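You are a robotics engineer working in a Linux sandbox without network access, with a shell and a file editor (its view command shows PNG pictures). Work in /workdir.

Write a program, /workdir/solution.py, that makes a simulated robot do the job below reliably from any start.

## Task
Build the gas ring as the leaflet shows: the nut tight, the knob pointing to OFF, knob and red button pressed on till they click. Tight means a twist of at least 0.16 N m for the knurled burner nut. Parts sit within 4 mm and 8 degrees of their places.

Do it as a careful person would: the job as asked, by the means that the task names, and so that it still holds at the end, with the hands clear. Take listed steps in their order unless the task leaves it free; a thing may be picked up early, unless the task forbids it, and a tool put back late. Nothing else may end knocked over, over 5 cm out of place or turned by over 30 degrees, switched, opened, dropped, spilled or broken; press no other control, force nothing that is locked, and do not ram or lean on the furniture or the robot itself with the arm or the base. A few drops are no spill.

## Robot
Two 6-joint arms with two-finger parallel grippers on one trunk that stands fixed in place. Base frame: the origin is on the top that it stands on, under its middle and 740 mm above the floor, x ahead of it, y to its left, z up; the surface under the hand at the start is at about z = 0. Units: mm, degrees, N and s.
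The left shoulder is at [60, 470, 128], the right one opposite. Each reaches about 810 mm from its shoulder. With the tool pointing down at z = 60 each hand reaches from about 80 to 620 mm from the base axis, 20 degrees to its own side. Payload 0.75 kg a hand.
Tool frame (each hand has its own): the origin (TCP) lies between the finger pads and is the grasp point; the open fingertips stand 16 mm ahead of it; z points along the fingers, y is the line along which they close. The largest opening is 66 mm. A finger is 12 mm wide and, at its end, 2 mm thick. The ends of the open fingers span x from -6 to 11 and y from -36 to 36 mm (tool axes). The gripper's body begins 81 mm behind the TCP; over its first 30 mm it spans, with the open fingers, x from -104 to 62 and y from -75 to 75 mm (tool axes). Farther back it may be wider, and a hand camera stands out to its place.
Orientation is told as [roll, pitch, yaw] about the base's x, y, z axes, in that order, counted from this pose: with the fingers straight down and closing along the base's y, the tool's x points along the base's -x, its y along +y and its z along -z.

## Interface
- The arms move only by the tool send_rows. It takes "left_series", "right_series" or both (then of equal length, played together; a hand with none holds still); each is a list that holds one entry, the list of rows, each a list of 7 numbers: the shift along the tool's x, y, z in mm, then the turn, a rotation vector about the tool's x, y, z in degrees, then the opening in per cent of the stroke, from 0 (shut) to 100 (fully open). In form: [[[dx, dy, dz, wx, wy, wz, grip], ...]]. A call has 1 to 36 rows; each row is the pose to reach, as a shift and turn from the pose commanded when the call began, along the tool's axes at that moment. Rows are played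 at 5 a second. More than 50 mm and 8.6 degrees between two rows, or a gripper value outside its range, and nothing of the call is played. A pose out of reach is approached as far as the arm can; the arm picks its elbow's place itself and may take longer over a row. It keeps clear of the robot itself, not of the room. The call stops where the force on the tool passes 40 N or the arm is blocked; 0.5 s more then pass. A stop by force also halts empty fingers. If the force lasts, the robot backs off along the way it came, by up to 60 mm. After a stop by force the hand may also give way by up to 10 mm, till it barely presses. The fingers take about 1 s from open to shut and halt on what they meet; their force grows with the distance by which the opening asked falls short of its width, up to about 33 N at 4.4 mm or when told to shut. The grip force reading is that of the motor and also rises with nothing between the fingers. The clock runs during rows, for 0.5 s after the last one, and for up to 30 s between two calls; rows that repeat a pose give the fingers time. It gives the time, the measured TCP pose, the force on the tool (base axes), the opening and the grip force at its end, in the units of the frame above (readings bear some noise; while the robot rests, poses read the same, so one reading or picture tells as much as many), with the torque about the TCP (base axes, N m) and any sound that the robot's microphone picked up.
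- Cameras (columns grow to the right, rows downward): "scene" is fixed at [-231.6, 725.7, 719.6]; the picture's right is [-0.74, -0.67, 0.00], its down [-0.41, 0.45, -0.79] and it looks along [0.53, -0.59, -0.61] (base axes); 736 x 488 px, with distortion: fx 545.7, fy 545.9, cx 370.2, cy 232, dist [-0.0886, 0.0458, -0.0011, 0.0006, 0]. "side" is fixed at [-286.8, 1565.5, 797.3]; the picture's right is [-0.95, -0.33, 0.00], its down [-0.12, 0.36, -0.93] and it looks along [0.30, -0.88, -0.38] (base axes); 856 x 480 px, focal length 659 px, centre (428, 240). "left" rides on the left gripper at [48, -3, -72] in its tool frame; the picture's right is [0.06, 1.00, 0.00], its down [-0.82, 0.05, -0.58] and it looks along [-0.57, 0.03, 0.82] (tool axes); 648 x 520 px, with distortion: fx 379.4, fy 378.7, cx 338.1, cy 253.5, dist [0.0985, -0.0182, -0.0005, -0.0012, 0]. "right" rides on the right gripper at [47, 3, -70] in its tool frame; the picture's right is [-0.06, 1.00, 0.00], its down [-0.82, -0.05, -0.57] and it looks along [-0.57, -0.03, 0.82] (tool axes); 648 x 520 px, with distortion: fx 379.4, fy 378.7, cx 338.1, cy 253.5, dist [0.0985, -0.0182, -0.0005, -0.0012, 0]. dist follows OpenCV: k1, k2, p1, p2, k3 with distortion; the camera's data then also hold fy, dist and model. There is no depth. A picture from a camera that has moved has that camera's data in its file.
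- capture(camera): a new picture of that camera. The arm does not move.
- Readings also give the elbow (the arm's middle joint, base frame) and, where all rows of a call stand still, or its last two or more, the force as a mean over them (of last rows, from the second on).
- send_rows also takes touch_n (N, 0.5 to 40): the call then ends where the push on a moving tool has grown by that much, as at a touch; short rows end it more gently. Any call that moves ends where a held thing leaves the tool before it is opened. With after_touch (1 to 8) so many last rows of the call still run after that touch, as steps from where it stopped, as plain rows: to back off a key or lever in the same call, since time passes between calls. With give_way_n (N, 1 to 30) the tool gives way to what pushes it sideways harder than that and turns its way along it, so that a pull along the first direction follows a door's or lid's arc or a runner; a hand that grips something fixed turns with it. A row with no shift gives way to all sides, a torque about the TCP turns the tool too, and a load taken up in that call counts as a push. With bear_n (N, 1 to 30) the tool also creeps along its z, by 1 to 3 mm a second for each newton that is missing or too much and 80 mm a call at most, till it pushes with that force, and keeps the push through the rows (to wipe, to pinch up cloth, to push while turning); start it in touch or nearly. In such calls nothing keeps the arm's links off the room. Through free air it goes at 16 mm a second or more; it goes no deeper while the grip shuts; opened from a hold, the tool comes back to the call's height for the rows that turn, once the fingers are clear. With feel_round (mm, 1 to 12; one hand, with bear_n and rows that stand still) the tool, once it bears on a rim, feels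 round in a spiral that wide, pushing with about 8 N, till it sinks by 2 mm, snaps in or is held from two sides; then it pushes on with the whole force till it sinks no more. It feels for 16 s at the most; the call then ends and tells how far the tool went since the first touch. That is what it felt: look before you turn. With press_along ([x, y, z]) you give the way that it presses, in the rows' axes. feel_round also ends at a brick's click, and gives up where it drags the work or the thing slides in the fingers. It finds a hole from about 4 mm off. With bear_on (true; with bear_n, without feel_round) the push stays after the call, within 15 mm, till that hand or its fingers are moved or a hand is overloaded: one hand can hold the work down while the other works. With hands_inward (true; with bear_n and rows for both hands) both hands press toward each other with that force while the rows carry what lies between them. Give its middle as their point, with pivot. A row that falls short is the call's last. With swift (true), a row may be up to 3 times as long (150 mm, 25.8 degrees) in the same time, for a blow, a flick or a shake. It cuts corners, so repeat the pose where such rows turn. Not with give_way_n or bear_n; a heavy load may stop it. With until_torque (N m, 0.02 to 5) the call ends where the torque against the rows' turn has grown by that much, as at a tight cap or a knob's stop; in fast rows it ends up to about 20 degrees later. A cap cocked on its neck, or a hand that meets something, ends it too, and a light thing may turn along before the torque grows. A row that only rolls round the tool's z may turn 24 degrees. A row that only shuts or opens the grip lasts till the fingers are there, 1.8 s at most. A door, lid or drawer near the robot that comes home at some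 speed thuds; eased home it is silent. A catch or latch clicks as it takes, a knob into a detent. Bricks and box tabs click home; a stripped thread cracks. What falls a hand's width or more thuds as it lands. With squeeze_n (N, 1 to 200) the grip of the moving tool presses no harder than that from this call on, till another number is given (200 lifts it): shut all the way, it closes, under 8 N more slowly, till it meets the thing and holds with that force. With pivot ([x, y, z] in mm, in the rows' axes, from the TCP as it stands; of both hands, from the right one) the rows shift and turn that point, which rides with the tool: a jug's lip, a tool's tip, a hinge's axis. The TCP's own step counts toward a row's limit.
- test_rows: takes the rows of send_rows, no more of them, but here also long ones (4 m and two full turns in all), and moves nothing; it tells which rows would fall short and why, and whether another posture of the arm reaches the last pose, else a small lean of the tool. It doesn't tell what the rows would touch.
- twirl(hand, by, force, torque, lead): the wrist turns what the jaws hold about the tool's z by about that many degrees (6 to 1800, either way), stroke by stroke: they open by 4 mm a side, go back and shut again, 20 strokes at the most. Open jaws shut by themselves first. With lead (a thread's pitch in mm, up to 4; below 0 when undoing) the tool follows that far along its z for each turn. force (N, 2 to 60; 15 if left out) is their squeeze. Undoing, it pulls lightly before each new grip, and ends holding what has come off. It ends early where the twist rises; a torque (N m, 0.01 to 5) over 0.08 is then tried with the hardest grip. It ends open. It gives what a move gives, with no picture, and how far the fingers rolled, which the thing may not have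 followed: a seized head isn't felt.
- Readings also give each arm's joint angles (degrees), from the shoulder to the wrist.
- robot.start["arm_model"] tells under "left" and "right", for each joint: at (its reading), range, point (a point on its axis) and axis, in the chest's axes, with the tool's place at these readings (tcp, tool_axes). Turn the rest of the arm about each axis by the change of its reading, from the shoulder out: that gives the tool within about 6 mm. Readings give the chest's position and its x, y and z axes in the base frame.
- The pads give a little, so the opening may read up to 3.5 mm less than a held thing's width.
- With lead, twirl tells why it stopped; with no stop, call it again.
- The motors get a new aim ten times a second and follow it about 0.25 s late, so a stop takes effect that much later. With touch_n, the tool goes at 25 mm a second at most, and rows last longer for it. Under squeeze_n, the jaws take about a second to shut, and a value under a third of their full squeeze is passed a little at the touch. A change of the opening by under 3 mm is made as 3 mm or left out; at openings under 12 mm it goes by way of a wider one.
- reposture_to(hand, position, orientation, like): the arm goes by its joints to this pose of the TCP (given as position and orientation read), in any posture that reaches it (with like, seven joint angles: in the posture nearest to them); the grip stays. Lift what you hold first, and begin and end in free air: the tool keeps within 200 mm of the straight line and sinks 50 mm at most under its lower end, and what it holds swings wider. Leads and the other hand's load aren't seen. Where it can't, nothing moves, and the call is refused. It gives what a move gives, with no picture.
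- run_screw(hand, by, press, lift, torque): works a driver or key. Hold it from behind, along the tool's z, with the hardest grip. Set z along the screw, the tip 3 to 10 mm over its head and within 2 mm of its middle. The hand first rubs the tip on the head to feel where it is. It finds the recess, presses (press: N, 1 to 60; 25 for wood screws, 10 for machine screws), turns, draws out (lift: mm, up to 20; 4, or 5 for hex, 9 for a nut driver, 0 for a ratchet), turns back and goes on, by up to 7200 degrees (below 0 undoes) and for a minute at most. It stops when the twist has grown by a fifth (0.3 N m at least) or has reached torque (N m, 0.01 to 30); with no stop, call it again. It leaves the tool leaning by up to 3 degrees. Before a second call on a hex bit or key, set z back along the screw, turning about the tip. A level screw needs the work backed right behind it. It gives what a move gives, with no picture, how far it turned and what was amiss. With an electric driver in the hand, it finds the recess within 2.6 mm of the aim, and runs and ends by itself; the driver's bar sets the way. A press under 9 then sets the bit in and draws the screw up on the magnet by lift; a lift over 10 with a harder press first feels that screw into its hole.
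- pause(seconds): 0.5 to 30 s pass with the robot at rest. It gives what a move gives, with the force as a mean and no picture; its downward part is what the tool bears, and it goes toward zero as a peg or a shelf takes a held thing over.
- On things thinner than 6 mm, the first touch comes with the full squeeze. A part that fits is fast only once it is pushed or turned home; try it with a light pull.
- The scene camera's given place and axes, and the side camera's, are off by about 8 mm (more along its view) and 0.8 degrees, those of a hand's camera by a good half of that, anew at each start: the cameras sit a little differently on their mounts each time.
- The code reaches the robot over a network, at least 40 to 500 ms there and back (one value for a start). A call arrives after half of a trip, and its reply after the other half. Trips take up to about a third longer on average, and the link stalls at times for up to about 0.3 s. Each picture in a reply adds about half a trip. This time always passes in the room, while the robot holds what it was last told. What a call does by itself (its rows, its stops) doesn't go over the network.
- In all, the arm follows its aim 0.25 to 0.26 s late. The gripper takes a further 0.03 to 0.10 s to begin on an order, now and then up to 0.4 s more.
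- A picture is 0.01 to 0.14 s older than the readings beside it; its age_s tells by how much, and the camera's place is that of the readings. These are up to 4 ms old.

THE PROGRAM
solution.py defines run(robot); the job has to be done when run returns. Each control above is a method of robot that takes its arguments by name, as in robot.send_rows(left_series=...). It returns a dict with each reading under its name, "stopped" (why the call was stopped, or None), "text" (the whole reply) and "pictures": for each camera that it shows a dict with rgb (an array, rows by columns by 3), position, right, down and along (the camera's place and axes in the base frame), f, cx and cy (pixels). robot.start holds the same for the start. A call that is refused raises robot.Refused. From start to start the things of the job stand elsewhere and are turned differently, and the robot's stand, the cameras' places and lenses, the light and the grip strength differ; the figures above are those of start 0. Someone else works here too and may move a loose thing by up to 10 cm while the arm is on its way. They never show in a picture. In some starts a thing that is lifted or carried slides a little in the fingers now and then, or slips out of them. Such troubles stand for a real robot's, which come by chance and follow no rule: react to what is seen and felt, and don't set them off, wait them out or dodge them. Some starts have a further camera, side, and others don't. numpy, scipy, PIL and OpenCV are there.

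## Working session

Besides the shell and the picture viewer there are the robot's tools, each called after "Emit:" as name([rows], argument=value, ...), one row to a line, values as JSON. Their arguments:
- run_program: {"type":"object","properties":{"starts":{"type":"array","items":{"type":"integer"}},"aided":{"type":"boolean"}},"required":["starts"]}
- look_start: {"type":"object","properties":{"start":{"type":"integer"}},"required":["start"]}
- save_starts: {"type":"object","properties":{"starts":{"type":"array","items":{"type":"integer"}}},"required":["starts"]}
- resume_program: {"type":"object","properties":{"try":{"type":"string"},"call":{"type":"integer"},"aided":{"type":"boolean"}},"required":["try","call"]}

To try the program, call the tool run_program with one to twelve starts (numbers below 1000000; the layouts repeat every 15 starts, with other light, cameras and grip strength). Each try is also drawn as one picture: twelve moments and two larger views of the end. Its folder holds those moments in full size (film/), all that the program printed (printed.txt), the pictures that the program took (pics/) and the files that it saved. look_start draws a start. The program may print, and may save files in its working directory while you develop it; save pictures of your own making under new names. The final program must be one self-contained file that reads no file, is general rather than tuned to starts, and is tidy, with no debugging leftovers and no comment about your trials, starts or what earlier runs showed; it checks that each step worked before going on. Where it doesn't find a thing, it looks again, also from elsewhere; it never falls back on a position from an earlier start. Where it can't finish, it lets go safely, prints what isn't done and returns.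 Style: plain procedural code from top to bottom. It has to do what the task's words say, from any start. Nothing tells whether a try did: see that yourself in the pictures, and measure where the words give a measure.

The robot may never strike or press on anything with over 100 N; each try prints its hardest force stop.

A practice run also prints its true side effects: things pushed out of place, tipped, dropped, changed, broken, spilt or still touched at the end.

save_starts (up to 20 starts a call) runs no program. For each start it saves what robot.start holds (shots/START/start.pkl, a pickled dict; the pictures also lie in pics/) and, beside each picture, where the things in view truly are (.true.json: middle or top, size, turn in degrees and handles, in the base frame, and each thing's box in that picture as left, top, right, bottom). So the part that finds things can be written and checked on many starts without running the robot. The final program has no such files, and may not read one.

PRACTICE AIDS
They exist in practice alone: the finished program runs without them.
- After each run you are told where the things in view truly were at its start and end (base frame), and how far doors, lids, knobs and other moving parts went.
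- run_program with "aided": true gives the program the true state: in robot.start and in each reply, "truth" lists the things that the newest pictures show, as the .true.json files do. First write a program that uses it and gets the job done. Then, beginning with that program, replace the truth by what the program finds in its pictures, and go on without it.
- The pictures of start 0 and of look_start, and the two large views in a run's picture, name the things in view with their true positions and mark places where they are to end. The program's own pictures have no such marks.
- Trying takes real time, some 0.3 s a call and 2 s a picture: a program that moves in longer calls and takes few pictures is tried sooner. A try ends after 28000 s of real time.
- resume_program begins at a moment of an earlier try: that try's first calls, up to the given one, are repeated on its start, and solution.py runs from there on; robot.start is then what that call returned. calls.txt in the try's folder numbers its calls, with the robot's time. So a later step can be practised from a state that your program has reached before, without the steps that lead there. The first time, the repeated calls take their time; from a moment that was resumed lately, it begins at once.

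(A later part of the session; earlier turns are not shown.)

```bash
cd /workdir && cat src/9_handling.py
```

```text
# ---------------------------------------------------------------- taking and placing

HOVER = 30  # how high over the mouth of its seat a part arrives
PADS = (3, 0, 10)  # where the fingers press, in the tool's axes
SLIDING = [3, 0.6, 3, 1, 6, 0.8]  # how far a part may shift and turn in the fingers, in the tool's axes
SLIPS = [(0, 0, along, 0, turn) for along, turn in [(0, 12), (0, -12), (6, 0), (0, 26), (0, -26), (6, 15), (6, -15)]]


def watch(hand, target, avoid):
    """Takes a hand to where its camera sees the target from the side of the other hand's fingers, clear of that hand
    and of the tool pose to avoid. Returns whether it got there."""
    closing = tool(other(hand))[:3, 1]
    cloud = np.r_[obstacles()[::3], arm_cloud(other(hand)), hand_cloud(avoid, STROKE)]
    options = []
    for distance, turn, slant in itertools.product((210, 250, 290), range(-90, 91, 15), (45, 55, 65)):
        T = viewpoint(hand, target, distance, turn, slant)
        aside = np.degrees(np.arccos(abs((T @ SIGHT_LINE)[:3, 2] @ closing)))
        room = joint_room(hand, T)
        if room > 3 and clearance(T, STROKE, cloud) > 25:
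            options.append(((aside / 35) ** 2 + distance / 100 + (turn / 70) ** 2 + (max(20 - room, 0) / 12) ** 2, T))
    return any(go(hand, T) for _, T in sorted(options, key=lambda option: option[0])[:4])


def squared(seating, grasp):
    """A part's pose in the tool's axes once the fingers have centred it and pressed it square."""
    slide = step_between(pose(PADS), seating @ grasp.pose @ pose(PADS))
    return nudge(pose(PADS), slide * (1, 0, 1, 0, 1, 0)) @ inv(grasp.pose @ pose(PADS))


def sight(part, hands, spread, seat=None):
    """Fits a part, and what it is to sit on, to new pictures; the first hand is the one that handles it and the spread
    is along its tool's axes. Updates the part's pose. Returns how well it fits, with the pose of its seat."""
    kind, shots, T = part.kind, [look(hand) for hand in hands], tool(hands[0])
    local = squared(inv(T) @ part.pose, job.arms[hands[0]].grasp) if part.held else inv(T) @ part.pose
    pivot = apply(inv(local), PADS) if part.held else kind.mesh.centre
    base_mesh, base = base_of(kind)
    spread = [*spread, 1, 1, 1, 0.3, 0.3, 0.3, 2, 2, 1, 0.2, 0.2, 1.5]  # the part, the second camera, the base

    def to_camera(shot, x):
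        return inv(camera_of(shot) if shot is shots[0] else nudge(camera_of(shot), x[6:12]))

    def part_at(x):
        return T @ nudge(local, x[:6], pivot)

    def base_at(x):
        return nudge(base, x[12:], seat[:3, 3])

    terms = [(shot, kind.mesh, lambda x, shot=shot: to_camera(shot, x) @ part_at(x), screens_for(shot, part)) for shot in shots]
    x, agreement = fit_near_or_far(terms, spread, other_starts=SLIPS * part.held)
    if seat is not None:
        terms += [(shot, base_mesh, lambda x, shot=shot: to_camera(shot, x) @ base_at(x),
                   [(kind.mesh, place(x)), *screens_for(shot, part, base_mesh)]) for shot, _, place, _ in terms]
        x, agreement = fit_near_or_far(terms, spread, x)
    for (shot, mesh, place, screens), each in zip(terms, agreement): note(None, shot=shot, mesh=mesh, M=place(x), screens=screens, tag=f'{kind.name} {each}', base=mesh is base_mesh)
    part.pose = part_at(x)
    if part.held:
        job.arms[hands[0]].seating = inv(T) @ part.pose
    seen = SimpleNamespace(agreement=pooled(agreement[:len(shots)]) * ports_agree(shots, kind.mesh, part.pose))
    if seat is not None:
        seen.goal = nearest_turn(base_at(x) @ seat, part.pose, kind.symmetry)
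        seen.base_agreement = pooled(agreement[len(shots):])
        seen.miss = step_between(seen.goal, part.pose)
        if seen.base_agreement > 0.5:
            follow_base(base_mesh, base, base_at(x))
    note('sight', [s.n for s in shots], x[:6], x[6:9], x[12:] if seat is not None else '', agreement[:, 0], agreement[:, 1].astype(int), 'miss', getattr(seen, 'miss', ''))
    tell(part)
    return seen


def follow_base(mesh, known, seen):
    """Takes note of where the stand or the cross was seen; what sits on it has moved along."""
    change = yaw(bearing(seen[:3, 0]), np.r_[seen[:2, 3], known[2, 3]]) @ inv(yaw(bearing(known[:3, 0]), known[:3, 3]))
    for part in job.parts:
        if part.seat is not None and (mesh is STAND or part.kind in (BURNER_CROSS, BURNER_HEAD)):
            part.pose = change @ part.pose
    if mesh is STAND:
        job.stand = change @ job.stand


def close_on(part, hand, grasp, expected, spread):
    """From its place back from the grasp, the hand looks at the part, goes in and shuts on it."""
    kind = part.kind
    for back in (22, 0):
        shot = look(hand)
        found = fit_part(kind, [shot], expected, spread, but=part)
        note('before grip', step_between(expected, found.pose), found.agreement, found.contrast, shot=shot, mesh=kind.mesh, M=inv(camera_of(shot)) @ found.pose)
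        if found.agreement < 0.35 or found.contrast < 0.1:
            move(hand, expected @ grasp.pose @ rise(-BACK_OFF), 10)
            raise Setback(f"the {kind.name} is not where it was")
        expected = found.pose
        T = expected @ grasp.pose
        move(hand, T @ rise(-back - 4), 6, grasp.opening, free=back > 0)
        arrived = settle(hand, T @ rise(-back), 1.5 if back else 1.0)
    width = grip(hand, 0, squeeze_n=200) if arrived else STROKE
    note('grip', width, step_between(T, tool(hand)))
    if abs(width - grasp.width + 0.4) > min(3.5, 0.5 * grasp.width):
        withdraw(hand, grasp.opening)
        raise Setback(f"the fingers have not closed on the {kind.name}")
    return squared(inv(tool(hand)) @ expected, grasp)


def take_over(hand, part, grasp, seating):
    arm = job.arms[hand]
    arm.load, arm.grasp, arm.seating, part.held = part, grasp, seating, True


def present_grasp(hand):
    """The grasp as it is now that the part has settled in the fingers."""
    arm = job.arms[hand]
    return SimpleNamespace(**{**vars(arm.grasp), "pose": inv(arm.seating)})


def withdraw(hand, opening):
    """Opens the fingers and backs away along them."""
    grip(hand, opening)
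    T = tool(hand)
    move(hand, T @ rise(-25), 6, free=False)
    move(hand, T @ rise(-BACK_OFF), 15)
    grip(hand, STROKE)


def let_go(hand):
    arm = job.arms[hand]
    arm.load.held, arm.load = False, None
    withdraw(hand, arm.grasp.opening)


def pick(part, goal):
    """Takes the part in a way that suits the goal, and lifts it. Returns the hand."""
    hold = first_hold(part, part.pose, goal)[1]
    if hold is None:
        part.refused = []
        raise Setback(f"there is no way to take the {part.kind.name} as it lies")
    hand, T = hold.hand, hold.pose @ hold.grasp.pose
    part.refused.append((hand, T))
    if not travel(hand, T @ rise(-BACK_OFF)):
        raise Setback(f"the {hand} hand cannot get to the {part.kind.name}")
    take_over(hand, part, hold.grasp, close_on(part, hand, hold.grasp, hold.pose, [3, 3, 1.5, 1, 1, 2]))
    part.refused, part.clicked = [], False
    in_holder = part.kind is PAN_SUPPORT and part.pose[2, 2] > 0.95
    move(hand, pose(part.pose[:3, 2] * 25 if in_holder else (0, 0, 10)) @ tool(hand), 5, free=False)
    move(hand, rise(30 if in_holder else 40) @ tool(hand), 10)
    return hand


def pass_over(giver, goal):
    """Passes the held part to the other hand, which takes it so that it can put it at the goal."""
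    part, taker = job.arms[giver].load, other(giver)
    kind, first = part.kind, present_grasp(giver)
    leaves = placings(taker, part, goal, kind.grasps)
    second = second_grasp(kind, first, leaves)[1]
    T = meeting_pose(giver, first, second) if second else None
    if T is None or not travel(giver, T @ first.pose) or not go(taker, part.pose @ second.pose @ rise(-BACK_OFF - 40)):
        set_aside(giver)
        raise Setback(f"the {kind.name} cannot be passed to the {taker} hand")
    sight(part, (giver, taker), SLIDING)
    second = second_grasp(kind, present_grasp(giver), leaves)[1] or second
    if not go(taker, part.pose @ second.pose @ rise(-BACK_OFF)):
        raise Setback(f"the {taker} hand cannot get to the {kind.name}")
    seating = close_on(part, taker, second, part.pose, [2, 2, 1.5, 1, 1, 1])
    job.arms[giver].load = None
    take_over(taker, part, second, seating)
    withdraw(giver, first.opening)


def carry(hand, seat):
    """Brings the held part over its seat, in the other hand if need be. Returns the hand that holds it there."""
    part = job.arms[hand].load
    kind = part.kind
    goal = base_of(kind)[1] @ seat
    for _ in range(3):
        for leave in placings(hand, part, goal, [present_grasp(hand)], 6)[:3]:
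            if travel(hand, rise(kind.entry + HOVER) @ leave.pose @ leave.grasp.pose):
                return hand
        pass_over(hand, goal)
        hand = other(hand)
    raise Setback(f"the {kind.name} cannot be brought to its place")


def descend(hand, kind, goal, spiral):
    """Lowers the tool toward the goal. If the part stops at the mouth of its seat, it aims anew, then feels round."""
    def height():
        return step_between(goal, tool(hand))[2]

    for _ in range(3):
        if not arrive_from_above(hand, rise(kind.entry + 2.5) @ goal, 0.4):
            raise Setback(f"the {kind.name} cannot be lined up with its place")
        where(hand, goal, 'over')
        move(hand, rise(max(kind.entry - 7, kind.stop - 1)) @ goal, 3, free=False)
        where(hand, goal, 'mouth')
        if height() < kind.entry - 2.5 or norm(step_between(goal, tool(hand))[:2]) < 0.9:
            break
    if height() > kind.entry - 2.5:
        bear_down(hand, 6, feel_round=spiral)
        where(hand, goal, 'felt')
    if norm(step_between(goal, tool(hand))[:2]) < 5 and height() < kind.entry - 2:
        if height() > kind.stop + 1:
            move(hand, rise(kind.stop - 1 - height()) @ tool(hand), 3, free=False)
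            where(hand, goal, 'down')
        if height() > kind.stop + 3:
            bear_down(hand, 6, 8)
            where(hand, goal, 'borne')


def insert(hand, seat):
    """Lowers the held part into its seat, watched by both cameras, until it is seen to be in. Returns the hands that
    watch it."""
    arm, part = job.arms[hand], job.arms[hand].load
    kind = part.kind
    mouth = (rise(kind.entry + 12) @ base_of(kind)[1] @ seat)[:3, 3]
    hands = (hand, other(hand)) if watch(other(hand), mouth, rise(-kind.entry - HOVER) @ tool(hand)) else (hand,)

    def aim():
        seen = sight(part, hands, SLIDING, seat)
        if seen.agreement < 0.4 or seen.base_agreement < 0.42:
            raise Setback(f"the {kind.name} or its place cannot be made out")
        if norm(seen.miss[3:]) > 10 and not placings(hand, part, seen.goal, [present_grasp(hand)], 6):
            raise Setback(f"the {kind.name} has turned in the fingers")
        return seen.goal @ inv(arm.seating)

    for attempt in range(4):
        move(hand, rise(kind.entry + 11) @ aim(), 6)
        descend(hand, kind, aim(), 3 + attempt)
        seen = sight(part, hands, SLIDING, seat)
        if seen.miss[2] < min(kind.stop + 4, kind.entry - 2) and norm(seen.miss[:2]) < 7:
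            return hands
        move(hand, rise(max(kind.entry + 14 - seen.miss[2], 10)) @ tool(hand), 5, free=False)
    raise Setback(f"the {kind.name} does not go in")


def press_home(part):
    """Pushes a part down its spindle with the shut fingertips, harder and harder, until it clicks."""
    kind, clicks, refused = part.kind, job.clicks, []
    touches = grasps((0, 0, kind.mesh.vertices[:, 2].max()), range(0, kind.symmetry or 1, 15), 0, 0, range(-20, 21, 5), [0], 3.6)
    ways = sorted((hold for hand in HANDS for hold in holds(hand, part, part.pose, touches)), key=lambda hold: hold.cost)
    hold = next((hold for hold in ways if workable(hold, refused)), None)
    if hold is None or not travel(hold.hand, rise(30) @ hold.pose @ hold.grasp.pose):
        raise Setback(f"no hand can get to the {kind.name} to press it")
    hand, arm, touch = hold.hand, job.arms[hold.hand], inv(part.pose) @ hold.pose @ hold.grasp.pose
    T = rise(kind.stop) @ sight(part, [hand], [1.5, 1.5, 0.5, 1, 1, 1], *kind.seats).goal @ touch
    grip(hand, 0)
    if arrive_from_above(hand, rise(5) @ T, 0.7):
        move(hand, T, 2, free=False)
        where(hand, T, 'touch')
        while job.clicks == clicks and arm.force[2] < 37 and norm(step_between(T, tool(hand))[:3]) < 9:
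            if not push_more(hand, np.r_[0.3 * arm.force[:2], -4])["done"]:
                break
            where(hand, T, 'pressed')
    move(hand, rise(30) @ T, 5, free=False)
    withdraw(hand, STROKE)
    part.clicked = job.clicks > clicks
    if not part.clicked:
        raise Setback(f"the {kind.name} has not clicked")


def tighten(nut):
    """Runs the nut down its stud stroke by stroke with a light grip, then twists it tight with a hard one."""
    def grasp_at(hand, angle):
        T = yaw(0, nut.pose[:3, 3]) @ rise(21) @ FINGERS_DOWN
        return T @ yaw(angle + job.arms[hand].offsets[5] - joints_for(hand, T)[5])

    hand = max(HANDS, key=lambda hand: joint_room(hand, grasp_at(hand, 0)))
    if not travel(hand, grasp_at(hand, -150) @ rise(-BACK_OFF)):
        raise Setback("no hand can get to the nut")
    snug, tight = False, 0
    for stroke in range(18):
        begin = -40 if snug else -150
        roll(hand, begin)
        shot = look(hand)
        nut.pose = fit_part(BURNER_NUT, [shot], nut.pose, [1.5, 1.5, 2, 0.3, 0.3, 0.1], but=nut).pose
        note('nut', (inv(job.stand) @ nut.pose)[:3, 3], shot=shot, mesh=NUT, M=inv(camera_of(shot)) @ nut.pose)
        tell(nut)
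        if stroke == 0:
            move(hand, grasp_at(hand, begin) @ rise(-4), 6, 42)
        settle(hand, grasp_at(hand, begin), 0.7)
        if abs(grip(hand, 0, squeeze_n=200 if snug else 12) - 28) > 3.5:
            break
        if snug:
            snug = not roll(hand, begin + 50, 3, until_torque=0.22)
            if snug:
                roll(hand, job.arms[hand].command[5] + 20, 3)
                tight += 1
        else:
            move(hand, rise(-1.5) @ tool(hand), free=False)
            snug = not roll(hand, 150, until_torque=0.1)
        note('stroke', snug, tight, job.arms[hand].joints[5])
        grip(hand, 42, squeeze_n=200)
        if tight == 2:
            break
    withdraw(hand, 42)
    if tight < 2 or sight(nut, [hand], [2, 2, 2, 1, 1, 0.1], *BURNER_NUT.seats).miss[2] > 3:
        raise Setback("the nut has not come tight")


def set_aside(hand):
    """Puts the held part down on a free spot of the table, if possible so that it stays and can be taken on from there."""
    part, grasp = job.arms[hand].load, present_grasp(hand)
    kind, tree = part.kind, cKDTree(obstacles()[:, :2])
    spots = GRID[::10, ::10][job.table[::10, ::10]]
    spots = spots[tree.query(spots)[0] > norm(kind.mesh.vertices - kind.mesh.centre, axis=1).max() + 20]
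    spots = spots[np.argsort(norm(spots - (290, 260 * side_of(hand)), axis=1))]
    move(hand, rise(40) @ tool(hand), 6, free=False)
    rests = [*kind.rests[kind is PAN_SUPPORT:], pose(turn=turn_of(FINGERS_DOWN @ inv(grasp.pose)))]

    def ways():
        for spot, rest, gap in itertools.product(spots[:24:4], rests, (0, 3, 6)):
            poses = [rise(gap) @ set_down(kind.mesh, yaw(angle) @ rest, spot) for angle in range(0, 360, 45)]
            yield from sorted((hold for T in poses for hold in holds(hand, part, T, [grasp])), key=lambda hold: hold.cost)[:3]

    choice, goal = list(itertools.islice(ways(), 24)), base_of(kind)[1] @ empty_seats()[0][1]
    for hold in itertools.chain((hold for hold in choice if first_hold(part, hold.pose, goal)[0] < ROUNDABOUT), choice):
        if travel(hand, rise(40) @ hold.pose @ grasp.pose):
            move(hand, hold.pose @ grasp.pose, 4, free=False)
            return let_go(hand)
    raise Unfinished(f"there is no room to put the {kind.name} down")
```

```bash
cd /workdir && cat src/a_run.py
```

```text
# ---------------------------------------------------------------- the job

ATTEMPTS = 8  # for each part


def begin(robot):
    vars(job).clear()
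    job.robot, job.stand, job.mat = robot, None, None
    job.parts, job.scenery, job.clicks = [], [], 0
    job.arms = {hand: SimpleNamespace(offsets=np.zeros(6), sag=np.zeros(6), play=PLAY, adrift=False, opening=STROKE,
                                      mount=None, tones=[], load=None) for hand in HANDS}
    take_readings(robot.start)
    for hand, arm in job.arms.items():
        arm.command = arm.joints
        look(hand)


def views_of(centre, distance, turns, slant=30):
    """Pictures of a point from these sides, by the nearer empty hand if it can take them."""
    shots = []
    for hand, turn in itertools.product(sorted(HANDS, key=lambda hand: norm(centre - SHOULDER[hand])), turns):
        if len(shots) < len(turns) and not job.arms[hand].load and (shot := view(hand, centre, distance, turn, slant)):
            shots.append(shot)
    return shots


def inspect(part):
    """Measures a loose part from near by. Returns whether it is there."""
    kind, centre, distance = part.kind, middle_of(part), 200 + 1.2 * part.kind.radii[1]
    shots = views_of(centre, distance, (35, -35))
    found = measure(kind, shots, centre, 30, part) if shots else None
    if shots and (not found or found.agreement < 0.68):
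        centre = middle_of(found or part)
        shots = views_of(centre, distance, (-60, 0, 60)) or shots
        finds = [measure(kind, shots, centre, 30, part), measure_askew(kind, shots, centre, part)]
        note('usual or askew', *[f and f.score for f in finds])
        found = max(filter(None, finds), key=lambda found: found.score + 0.08 * (found is finds[0]), default=None)
    if found:
        part.pose = found.pose
        if kind is RED_BUTTON:
            part.pose = right_way_round(part, shots + views_of(middle_of(part), 160, [0], 10 + 30 * abs(part.pose[2, 2])))
        for s in shots: note('inspect' if s is shots[0] else None, part.kind.name, found.pose[:3, 3], 180 - tilt_of(found.pose), found.agreement, found.contrast, shot=s, mesh=part.kind.mesh, M=inv(camera_of(s)) @ found.pose, tag='inspect')
        tell(part)
    for s in shots * (not found): note('not found', part.kind.name, centre, shot=s)
    return bool(found)


def inspect_stand():
    """Measures the stand anew, in case it has been moved."""
    known, finds = job.stand, []
    shots = views_of(apply(known, (-40, 0, 45)), 310, (30, -30))
    guesses = (slide_to_colours(shots, STAND, known @ yaw(angle), 100)[0] for angle in (0, 12, -12, 24, -24, 36, -36))
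    for T in itertools.chain([known], guesses) if shots else []:
        follow_base(STAND, job.stand, T)
        x, agreement = fit_near_or_far([(shot, STAND, lambda x, M=inv(camera_of(shot)): M @ nudge(job.stand, x),
                                         screens_for(shot, None, STAND)) for shot in shots], [8, 8, 1, 0.3, 0.3, 5])
        finds.append((pooled(agreement), nudge(job.stand, x)))
        note('stand', pooled(agreement), step_between(known, finds[-1][1]))
        if pooled(agreement) > 0.62:
            break
    follow_base(STAND, job.stand, max([(0.5, known), *finds], key=lambda found: found[0])[1])


def searches(place):
    """Ever wider series of pictures in which to look for a part, beginning around its last place if it had one."""
    if place is not None:
        yield views_of(np.r_[place[:2], 20], 330, (45, 0, -45))
    for aside in (0, 40, -40):
        yield survey("left", aside) + survey("right", aside)


def seek(kind):
    """A loose part of this kind, newly measured; if none is known, or it is gone, it is searched for."""
    last = next((part for part in job.parts if part.kind is kind and part.seat is None), None)
    if last and inspect(last):
        return last
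    job.parts = [part for part in job.parts if part is not last]
    for shots in searches(middle_of(last) if last else None):
        known = [part for part in job.parts if part.kind is kind or part.seat is not None]
        for s in shots: note(None, shot=s, tag='search')
        for found in find_all(shots, [kind], known)[:3] if shots else []:
            if inspect(found) and not overlaps(found, known, stand=False):
                job.parts = [found] + [part for part in job.parts if not overlaps(found, [part], stand=False)]
                return found
    raise Unfinished(f"no loose {kind.name} was found")


def sits(kind, miss):
    """Whether a part that is so far from its place sits in it, though it may have yet to be screwed or pressed."""
    return norm(miss[:2]) < 4 and -4 < miss[2] < 3.5 + kind.stop and norm(miss[3:5]) < 8 and abs(miss[5]) < 6


def put_in(part, hand, seat):
    """Puts the held part in its seat, lets go and makes sure that it sits."""
    kind, hand = part.kind, carry(hand, seat)
    clicks = job.clicks
    hands = insert(hand, seat)
    part.clicked = job.clicks > clicks
    let_go(hand)
    part.pose = rise(kind.stop) @ nearest_turn(base_of(kind)[1] @ seat, part.pose, kind.symmetry)
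    seen = sight(part, hands, [3] * 6, seat)
    if seen.agreement < 0.45 or not sits(kind, seen.miss):
        raise Setback(f"the {kind.name} is not seen to sit in its place")


def install(kind, seat):
    """Fills a seat, going on from wherever an earlier attempt has left the part."""
    hand = next((hand for hand in HANDS if job.arms[hand].load), None)
    part = job.arms[hand].load if hand else seek(kind)
    goal = nearest_turn(base_of(kind)[1] @ seat, part.pose, kind.symmetry)
    if hand or not sits(kind, step_between(goal, part.pose)):
        put_in(part, hand or pick(part, goal), seat)
    if kind is BURNER_NUT:
        tighten(part)
    if kind in PRESSED and not part.clicked:
        press_home(part)
    part.seat = seat


def free_hands(keep=False):
    """Backs the hands out of what they were doing; a held part is put down unless it is to be kept."""
    for hand, arm in job.arms.items():
        if arm.load:
            move(hand, rise(40) @ tool(hand), 6, free=False)
        elif arm.opening < STROKE:
            withdraw(hand, arm.width)
        if arm.load and not keep:
            set_aside(hand)


def fill(kind, seat):
    for attempt in range(ATTEMPTS):
        try:
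            free_hands(keep=attempt % 3 > 0)
            if attempt > 0:
                inspect_stand()
            return install(kind, seat)
        except Setback as trouble:
            print(f"Setback: {trouble}.")
    raise Unfinished(f"the {kind.name} could not be fitted")


def empty_seats():
    return [(kind, seat) for kind in KINDS for seat in kind.seats if not any(part.seat is seat for part in job.parts)]


def assemble():
    for kind, seat in empty_seats():
        fill(kind, seat)
        checkpoint(str(13 - len(empty_seats())))


def review():
    """Looks at the parts that lie open on the stand; one that has left its seat counts as loose again."""
    shots = [shot for hand in HANDS for turn in (25, -25) if (shot := view(hand, apply(job.stand, (-40, 0, 60)), 300, turn, 25))]
    for part in [part for part in job.parts if part.seat is not None and part.kind in KINDS[3:]]:
        def in_place(T):
            return sits(part.kind, step_between(nearest_turn(base_of(part.kind)[1] @ part.seat, T, part.kind.symmetry), T))
        seeing = best_shots(shots, middle_of(part))
        found = fit_part(part.kind, seeing, part.pose, [2, 2, 1, 1.5, 1.5, 3], part) if seeing else None
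        note('review', part.kind.name, *([found.agreement, step_between(part.pose, found.pose)] if found else []))
        if not (found and found.agreement > 0.55 and in_place(found.pose)) and not (inspect(part) and in_place(part.pose)):
            part.seat, part.clicked = None, False


def prepare():
    """Calibrates the cameras, maps the table and finds the parts."""
    for _ in range(3):
        try:
            shots = calibrate()
            map_table(shots)
            return take_stock(shots)
        except Setback as trouble:
            print(f"Setback: {trouble}.")
    raise Unfinished("the stand could not be measured")


def stand_back():
    """Leaves both hands empty, open and clear of the work."""
    for _ in range(3):
        try:
            free_hands()
            return all([go_home(hand) for hand in HANDS])
        except (Setback, Unfinished, job.robot.Refused) as trouble:
            print(f"Setback: {trouble}.")
    return False


def run(robot):
    begin(robot)
    try:
        prepare()
        checkpoint('0')
        assemble()
        review()
        assemble()
    except (Setback, Unfinished, robot.Refused) as trouble:
        print(f"Stopped: {trouble}.")
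    if not stand_back():
        print("Not done: the hands could not be taken back.")
    undone = [kind.name for kind, _ in empty_seats()]
    print(f"Not done: {', '.join(undone)}." if undone else "The gas ring is built.")
```

```bash
cd /workdir && cat src/1_geometry.py src/2_shapes.py
```

```text
"""Builds the gas ring as its leaflet shows.

The hand cameras are first calibrated against the stand, the mat and the fingers. Each part is then
found by its colour, measured by fitting its shape to the pictures, picked up, measured again in the
fingers and put in its place. Lengths are in mm, angles in degrees, poses are 4 x 4 matrices.
"""
import functools
import itertools
from types import SimpleNamespace

import cv2
import numpy as np
from numpy.linalg import inv, norm
from scipy.optimize import least_squares
from scipy.spatial import cKDTree
from scipy.spatial.transform import Rotation

HANDS = ("left", "right")
job = SimpleNamespace()  # the robot and all that is known about it and the table; filled by begin()


# ---------------------------------------------------------------- geometry

def pose(shift=(0, 0, 0), turn=(0, 0, 0)):
    """Pose from a shift and a rotation vector."""
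    T = np.eye(4)
    T[:3, :3] = cv2.Rodrigues(np.radians(np.array(turn, float)))[0]
    T[:3, 3] = shift
    return T


def yaw(angle, shift=(0, 0, 0)):
    return pose(shift, (0, 0, angle))


def pitch(angle, shift=(0, 0, 0)):
    return pose(shift, (0, angle, 0))


def rise(height):
    return pose((0, 0, height))


def apply(T, points):
    return np.asarray(points, float) @ T[:3, :3].T + T[:3, 3]


def turn_of(T):
    return Rotation.from_matrix(T[:3, :3]).as_rotvec(degrees=True)


def nudge(T, step, about=(0, 0, 0)):
    """T shifted by step[:3] and turned by step[3:] about its own point `about`, along the outer axes."""
    centre = apply(T, about)
    return pose(centre + step[:3], step[3:]) @ pose(-centre) @ T


def step_between(A, B):
    """The step that nudges A into B."""
    return np.r_[B[:3, 3] - A[:3, 3], turn_of(B @ inv(A))]


def bearing(v):
    return np.degrees(np.arctan2(v[1], v[0]))


def heading(angle):
    return np.array([np.cos(np.radians(angle)), np.sin(np.radians(angle)), 0])


def nearest_turn(T, like, symmetry):
    """T turned about its own z by a multiple of `symmetry`, or freely if that is 0, to lie like the other pose."""
    angle = bearing((inv(T) @ like)[:3, 0])
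    return T @ yaw(symmetry * round(angle / symmetry) if symmetry else angle)


def project(lens, points):
    """Pixels of points given in the camera's axes."""
    depth = np.maximum(points[..., 2], 1.0)
    x, y = points[..., 0] / depth, points[..., 1] / depth
    k1, k2, p1, p2 = lens.dist[:4]
    r = np.minimum(x * x + y * y, 2.5)
    gain = 1 + k1 * r + k2 * r * r
    return np.stack([lens.fx * (x * gain + 2 * p1 * x * y + p2 * (r + 2 * x * x)) + lens.cx,
                     lens.fy * (y * gain + p1 * (r + 2 * y * y) + 2 * p2 * x * y) + lens.cy], -1)


def rays_through(lens, pixels):
    """Unit vectors in the camera's axes."""
    matrix = np.array([[lens.fx, 0, lens.cx], [0, lens.fy, lens.cy], [0, 0, 1]])
    flat = cv2.undistortPoints(np.array(pixels, float).reshape(-1, 1, 2), matrix, lens.dist).reshape(-1, 2)
    return np.c_[flat, np.ones(len(flat))] / np.sqrt(1 + (flat ** 2).sum(1, keepdims=True))
# ---------------------------------------------------------------- shapes

def circle(radius, corners):
    angles = np.arange(corners) * 2 * np.pi / corners
    return max(radius, 1e-3) * np.c_[np.cos(angles), np.sin(angles)]


def rectangle(x0, x1, y0, y1):
    return np.array([[x0, y0], [x1, y0], [x1, y1], [x0, y1]], float)


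def rounded(*corners):
    """An outline from (x, y, cut, pieces): each corner is cut back along both sides and joined by an arc in pieces."""
    points = []
    for before, (x, y, cut, pieces), after in zip(corners[-1:] + corners, corners, corners[1:] + corners[:1]):
        a, b = (np.subtract(end[:2], (x, y)) / norm(np.subtract(end[:2], (x, y))) for end in (before, after))
        points += [(x, y) + cut * (a * (1 - np.sin(t)) + b * (1 - np.cos(t))) for t in np.linspace(0, np.pi / 2, pieces + 1)]
    return np.array(points)


def loft(colour, loops, T=np.eye(4)):
    """A solid through (outline, height) loops: outer walls run upward, inner walls downward."""
    vertices = np.concatenate([np.c_[loop, np.full(len(loop), z)] for loop, z in loops])
    n = len(loops[0][0])
    i, j = np.arange(n), (np.arange(n) + 1) % n
    faces = np.concatenate([np.c_[i, j, j + n, i + n] + k * n for k in range(len(loops) - 1)])
    return colour, apply(T, vertices), faces


def lathe(colour, profile, corners=32, T=np.eye(4)):
    return loft(colour, [(circle(r, corners), z) for r, z in profile], T)


def shrunk(outline, hub=None):
    """The outline drawn together to a point, which closes a loft."""
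    hub = outline.mean(0) if hub is None else hub
    return hub + (outline - hub) * 1e-4


def prism(colour, outline, z0, z1, T=np.eye(4), top=None, hub=None):
    top = outline if top is None else top
    return loft(colour, [(shrunk(outline, hub), z0), (outline, z0), (top, z1), (shrunk(top, hub), z1)], T)


def block(colour, x0, x1, y0, y1, z0, z1, T=np.eye(4)):
    return prism(colour, rectangle(x0, x1, y0, y1), z0, z1, T)


def spot(colour, outline, T):
    """A flat mark that faces along the z of T."""
    return loft(colour, [(outline, 0), (shrunk(outline), 0)], T)


def surface_points(quads, spacing=4.0):
    points = []
    for a, b, c, d in quads:
        s = np.linspace(0, 1, int(max(norm(b - a), norm(c - d)) / spacing) + 2)[:, None, None]
        t = np.linspace(0, 1, int(max(norm(d - a), norm(c - b)) / spacing) + 2)[None, :, None]
        points.append(((a + (b - a) * s) * (1 - t) + (d + (c - d) * s) * t).reshape(-1, 3))
    points = np.concatenate(points)
    return points[np.unique(np.round(points / spacing), axis=0, return_index=True)[1]]


def shape(*solids):
    """Joins solids into a mesh with its edges and a cloud of points on its surface."""
    starts = np.cumsum([0] + [len(solid[1]) for solid in solids])
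    vertices = np.concatenate([solid[1] for solid in solids])
    faces = np.concatenate([solid[2] + start for solid, start in zip(solids, starts)])
    colours = np.array([solid[0] for solid in solids for _ in solid[2]])
    quads = vertices[faces]
    normals = np.cross(quads[:, 2] - quads[:, 0], quads[:, 3] - quads[:, 1])
    normals /= norm(normals, axis=1, keepdims=True) + 1e-12
    owner = {(a, b): k for k, face in enumerate(faces) for a, b in zip(face, np.roll(face, -1))}
    edges = np.array([(a, b, k, owner.get((b, a), k)) for (a, b), k in owner.items()
                      if norm(vertices[a] - vertices[b]) > 0.05 and (a < b or (b, a) not in owner)])
    flatness = np.where(edges[:, 2] == edges[:, 3], 0, (normals[edges[:, 2]] * normals[edges[:, 3]]).sum(1))
    bent = flatness < 0.99999
    return SimpleNamespace(vertices=vertices, faces=faces, colours=colours, normals=normals, edges=edges[bent],
                           sharp=flatness[bent] < 0.82, cloud=surface_points(quads),
                           painted=np.concatenate([[np.ptp(v[:, 2]) < 1e-6] * len(f) for _, v, f in solids]),
                           centre=(vertices.min(0) + vertices.max(0)) / 2)


SOCKET_ANGLES = (45, 135, 225, 315)
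KNOB_SPINDLE, BUTTON_SPINDLE = (-142.0, 0.0), (-142.0, -53.6)
SUPPORT_HOLDERS = [(113.5, -180 - 58 * k, 0) for k in range(4)]
HEAD_CUPS = list(itertools.product((-111.3, -47.2), (-360, -295), [0]))
MAT_TOP = 8.0
CAP_HEIGHT, CAP_RADIUS, PORT_ANGLES = 22.5, 15.7, (51, 77.5)  # a head's cap as a ball, and its ports counted from the top


def stand_solids():
    """The stand about the foot of its ring's axis, with the valve box toward -x."""
    solids = [lathe("blue", [(98.2, 56.3), (108, 56.3), (108, 72.1), (98.2, 72.1), (98.2, 56.3)], 72),
              lathe("blue", [(22.1, 8), (22.1, 30.2), (20, 30.2), (20, 36), (0, 36)], 24),
              lathe("blue", [(10.1, 15), (10.1, 120)], 16, pitch(-90, (0, 0, 19.8))),
              block("brass", -8.5, 8.5, -8.5, 8.5, 36, 53.1),
              lathe("other", [(2.9, 53.1), (2.9, 70), (0, 70)], 12),
              block("other", -162.5, -114.7, -76.6, 36.8, 0, 33.2),
              lathe("brass", [(5.3, 36.8), (5.3, 69.9), (0, 69.9)], 12, pose((-138.1, 0, 18), (-90, 0, 0)))]
    wall, hole = rectangle(107.9, 138.4, -9.7, 9.7), rectangle(112.8, 133.8, -4.95, 4.95)
    for angle in SOCKET_ANGLES:
        solids += [loft("blue", [(wall, 58.6), (wall, 80), (hole, 80), (hole, 58.6)], yaw(angle)),
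                   block("blue", 104.7, 137.5, -9.6, 9.6, 0, 56.3, yaw(angle)),
                   block("blue", 15, 105.7, -6.6, 6.6, 9.2, 18.5, yaw(angle))]
    for x, y in (KNOB_SPINDLE, BUTTON_SPINDLE):
        solids += [lathe("brass", [(8.1, 33.2), (8.1, 37.1), (0, 37.1)], 6, pose((x, y, 0))),
                   lathe("brass", [(2.8, 37.1), (2.8, 46.2), (0, 46.2)], 12, pose((x, y, 0)))]
    return solids


def cross_solids():
    tip = [38.3 * heading(0) + 13 * heading(a) for a in np.linspace(-90, 90, 11)]
    fillet = [(21, 21, 0) + 8 * heading(a) for a in np.linspace(-90, -180, 5)]
    outline = np.concatenate([apply(yaw(a), tip + fillet) for a in range(0, 360, 90)])[:, :2]
    square = 9.5 * outline / np.abs(outline).max(1, keepdims=True)
    body = loft("rust", [(outline, 0), (outline, 20), (square, 20), (square, 0), (outline, 0)])
    return [body] + [spot("black", circle(8.5, 24), yaw(a) @ pose((38, 0, 20.05))) for a in range(0, 360, 90)]


def knob_solids():
    """The knob with its mark toward +x."""
    bar = [(rounded(*[(x, y, 2.1 - inset, 3) for x, y in rectangle(inset - 14.8, 14.8 - inset, inset - 5.8, 5.8 - inset)]), z)
           for inset, z in rounded((0, 12, 0, 0), (0, 26.1, 2, 3), (2, 26.1, 0, 0))[:-1]]
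    return [lathe("white", rounded((0, 0, 0, 0), (15.4, 0, 0, 0), (14.7, 13.6, 1.5, 3), (0, 13.6, 0, 0))),
            loft("white", bar + [(shrunk(bar[0][0]), 26.1)]),
            spot("red", rectangle(0.5, 13.5, -1.5, 1.5), rise(26.4))]


def finger_solids(width, base=False):
    """The fingers at an opening, in the tool's axes, with or without their bulky bases."""
    solids = []
    for side in (1, -1):
        def section(x0, x1, y0, y1):
            return rectangle(x0, x1, *sorted((side * (width / 2 + y0), side * (width / 2 + y1))))
        solids.append(prism("black", section(-19.4, 18.1, 5, 25.8), -34, 16, top=section(-1.35, 8.6, 0, 2)))
        if base:
            solids.append(prism("black", section(-21, 36, 8, 42), -42, -35))
    return solids


STAND = shape(*stand_solids())
MAT = shape(block("mat", -150, 150, -400, 400, -MAT_TOP, 0))
MAT_FITTINGS = shape(*[block("mat", -15.5, 15.5, -9.5, 9.5, 0, 20, pose(place)) for place in SUPPORT_HOLDERS],
                     *[lathe("mat", [(14, 0), (14, 11), (8.5, 11), (8.5, 0)], 16, pose(place)) for place in HEAD_CUPS])
RING = shape(lathe("steel", [(60, 0), (92.5, 0), (96, 24.4), (106, 24.4), (105, 26), (94.9, 26), (92, 5.9), (88.5, 2.7),
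                             (63.2, 2.7), (63.2, 18.9), (60, 18.9), (60, 0)], 72))
CROSS = shape(*cross_solids())
NUT = shape(lathe("brass", [(3.2, 2.5), (14.3, 2.5), (14.0, 16), (3.2, 16), (3.2, 2.5)]),
            lathe("brass", [(3.2, 2.5), (3.2, 0), (8, 0), (8, 2.5)], 16))
HEAD = shape(lathe("grey", [(8, 11.7), (13, 11.7), (15.3, 15), (15.35, 27.3), (14.7, 29.5), (12.6, 32.1), (9.3, 33.6), (0, 34)]),
             lathe("black", [(0, 0), (6.7, 0), (8, 1.6), (8, 11.7)], 24))
SUPPORT = shape(prism("black", rounded((9.9, 0, 1.8, 1), (9.9, 44, 6, 4), (-76.4, 44, 2.3, 3), (-76.4, 36.1, 2.3, 3),
                                       (-9.9, 27.1, 4.5, 3), (-9.9, 0, 1.8, 1)), -4.4, 4.4, pose(turn=(90, 0, 0)), hub=(0, 35)))
KNOB = shape(*knob_solids())
BUTTON = shape(lathe("red", rounded((0, 0, 0, 0), (9.4, 0, 0, 0), (8.9, 18.6, 1, 3), (0, 18.6, 0, 0))))
```

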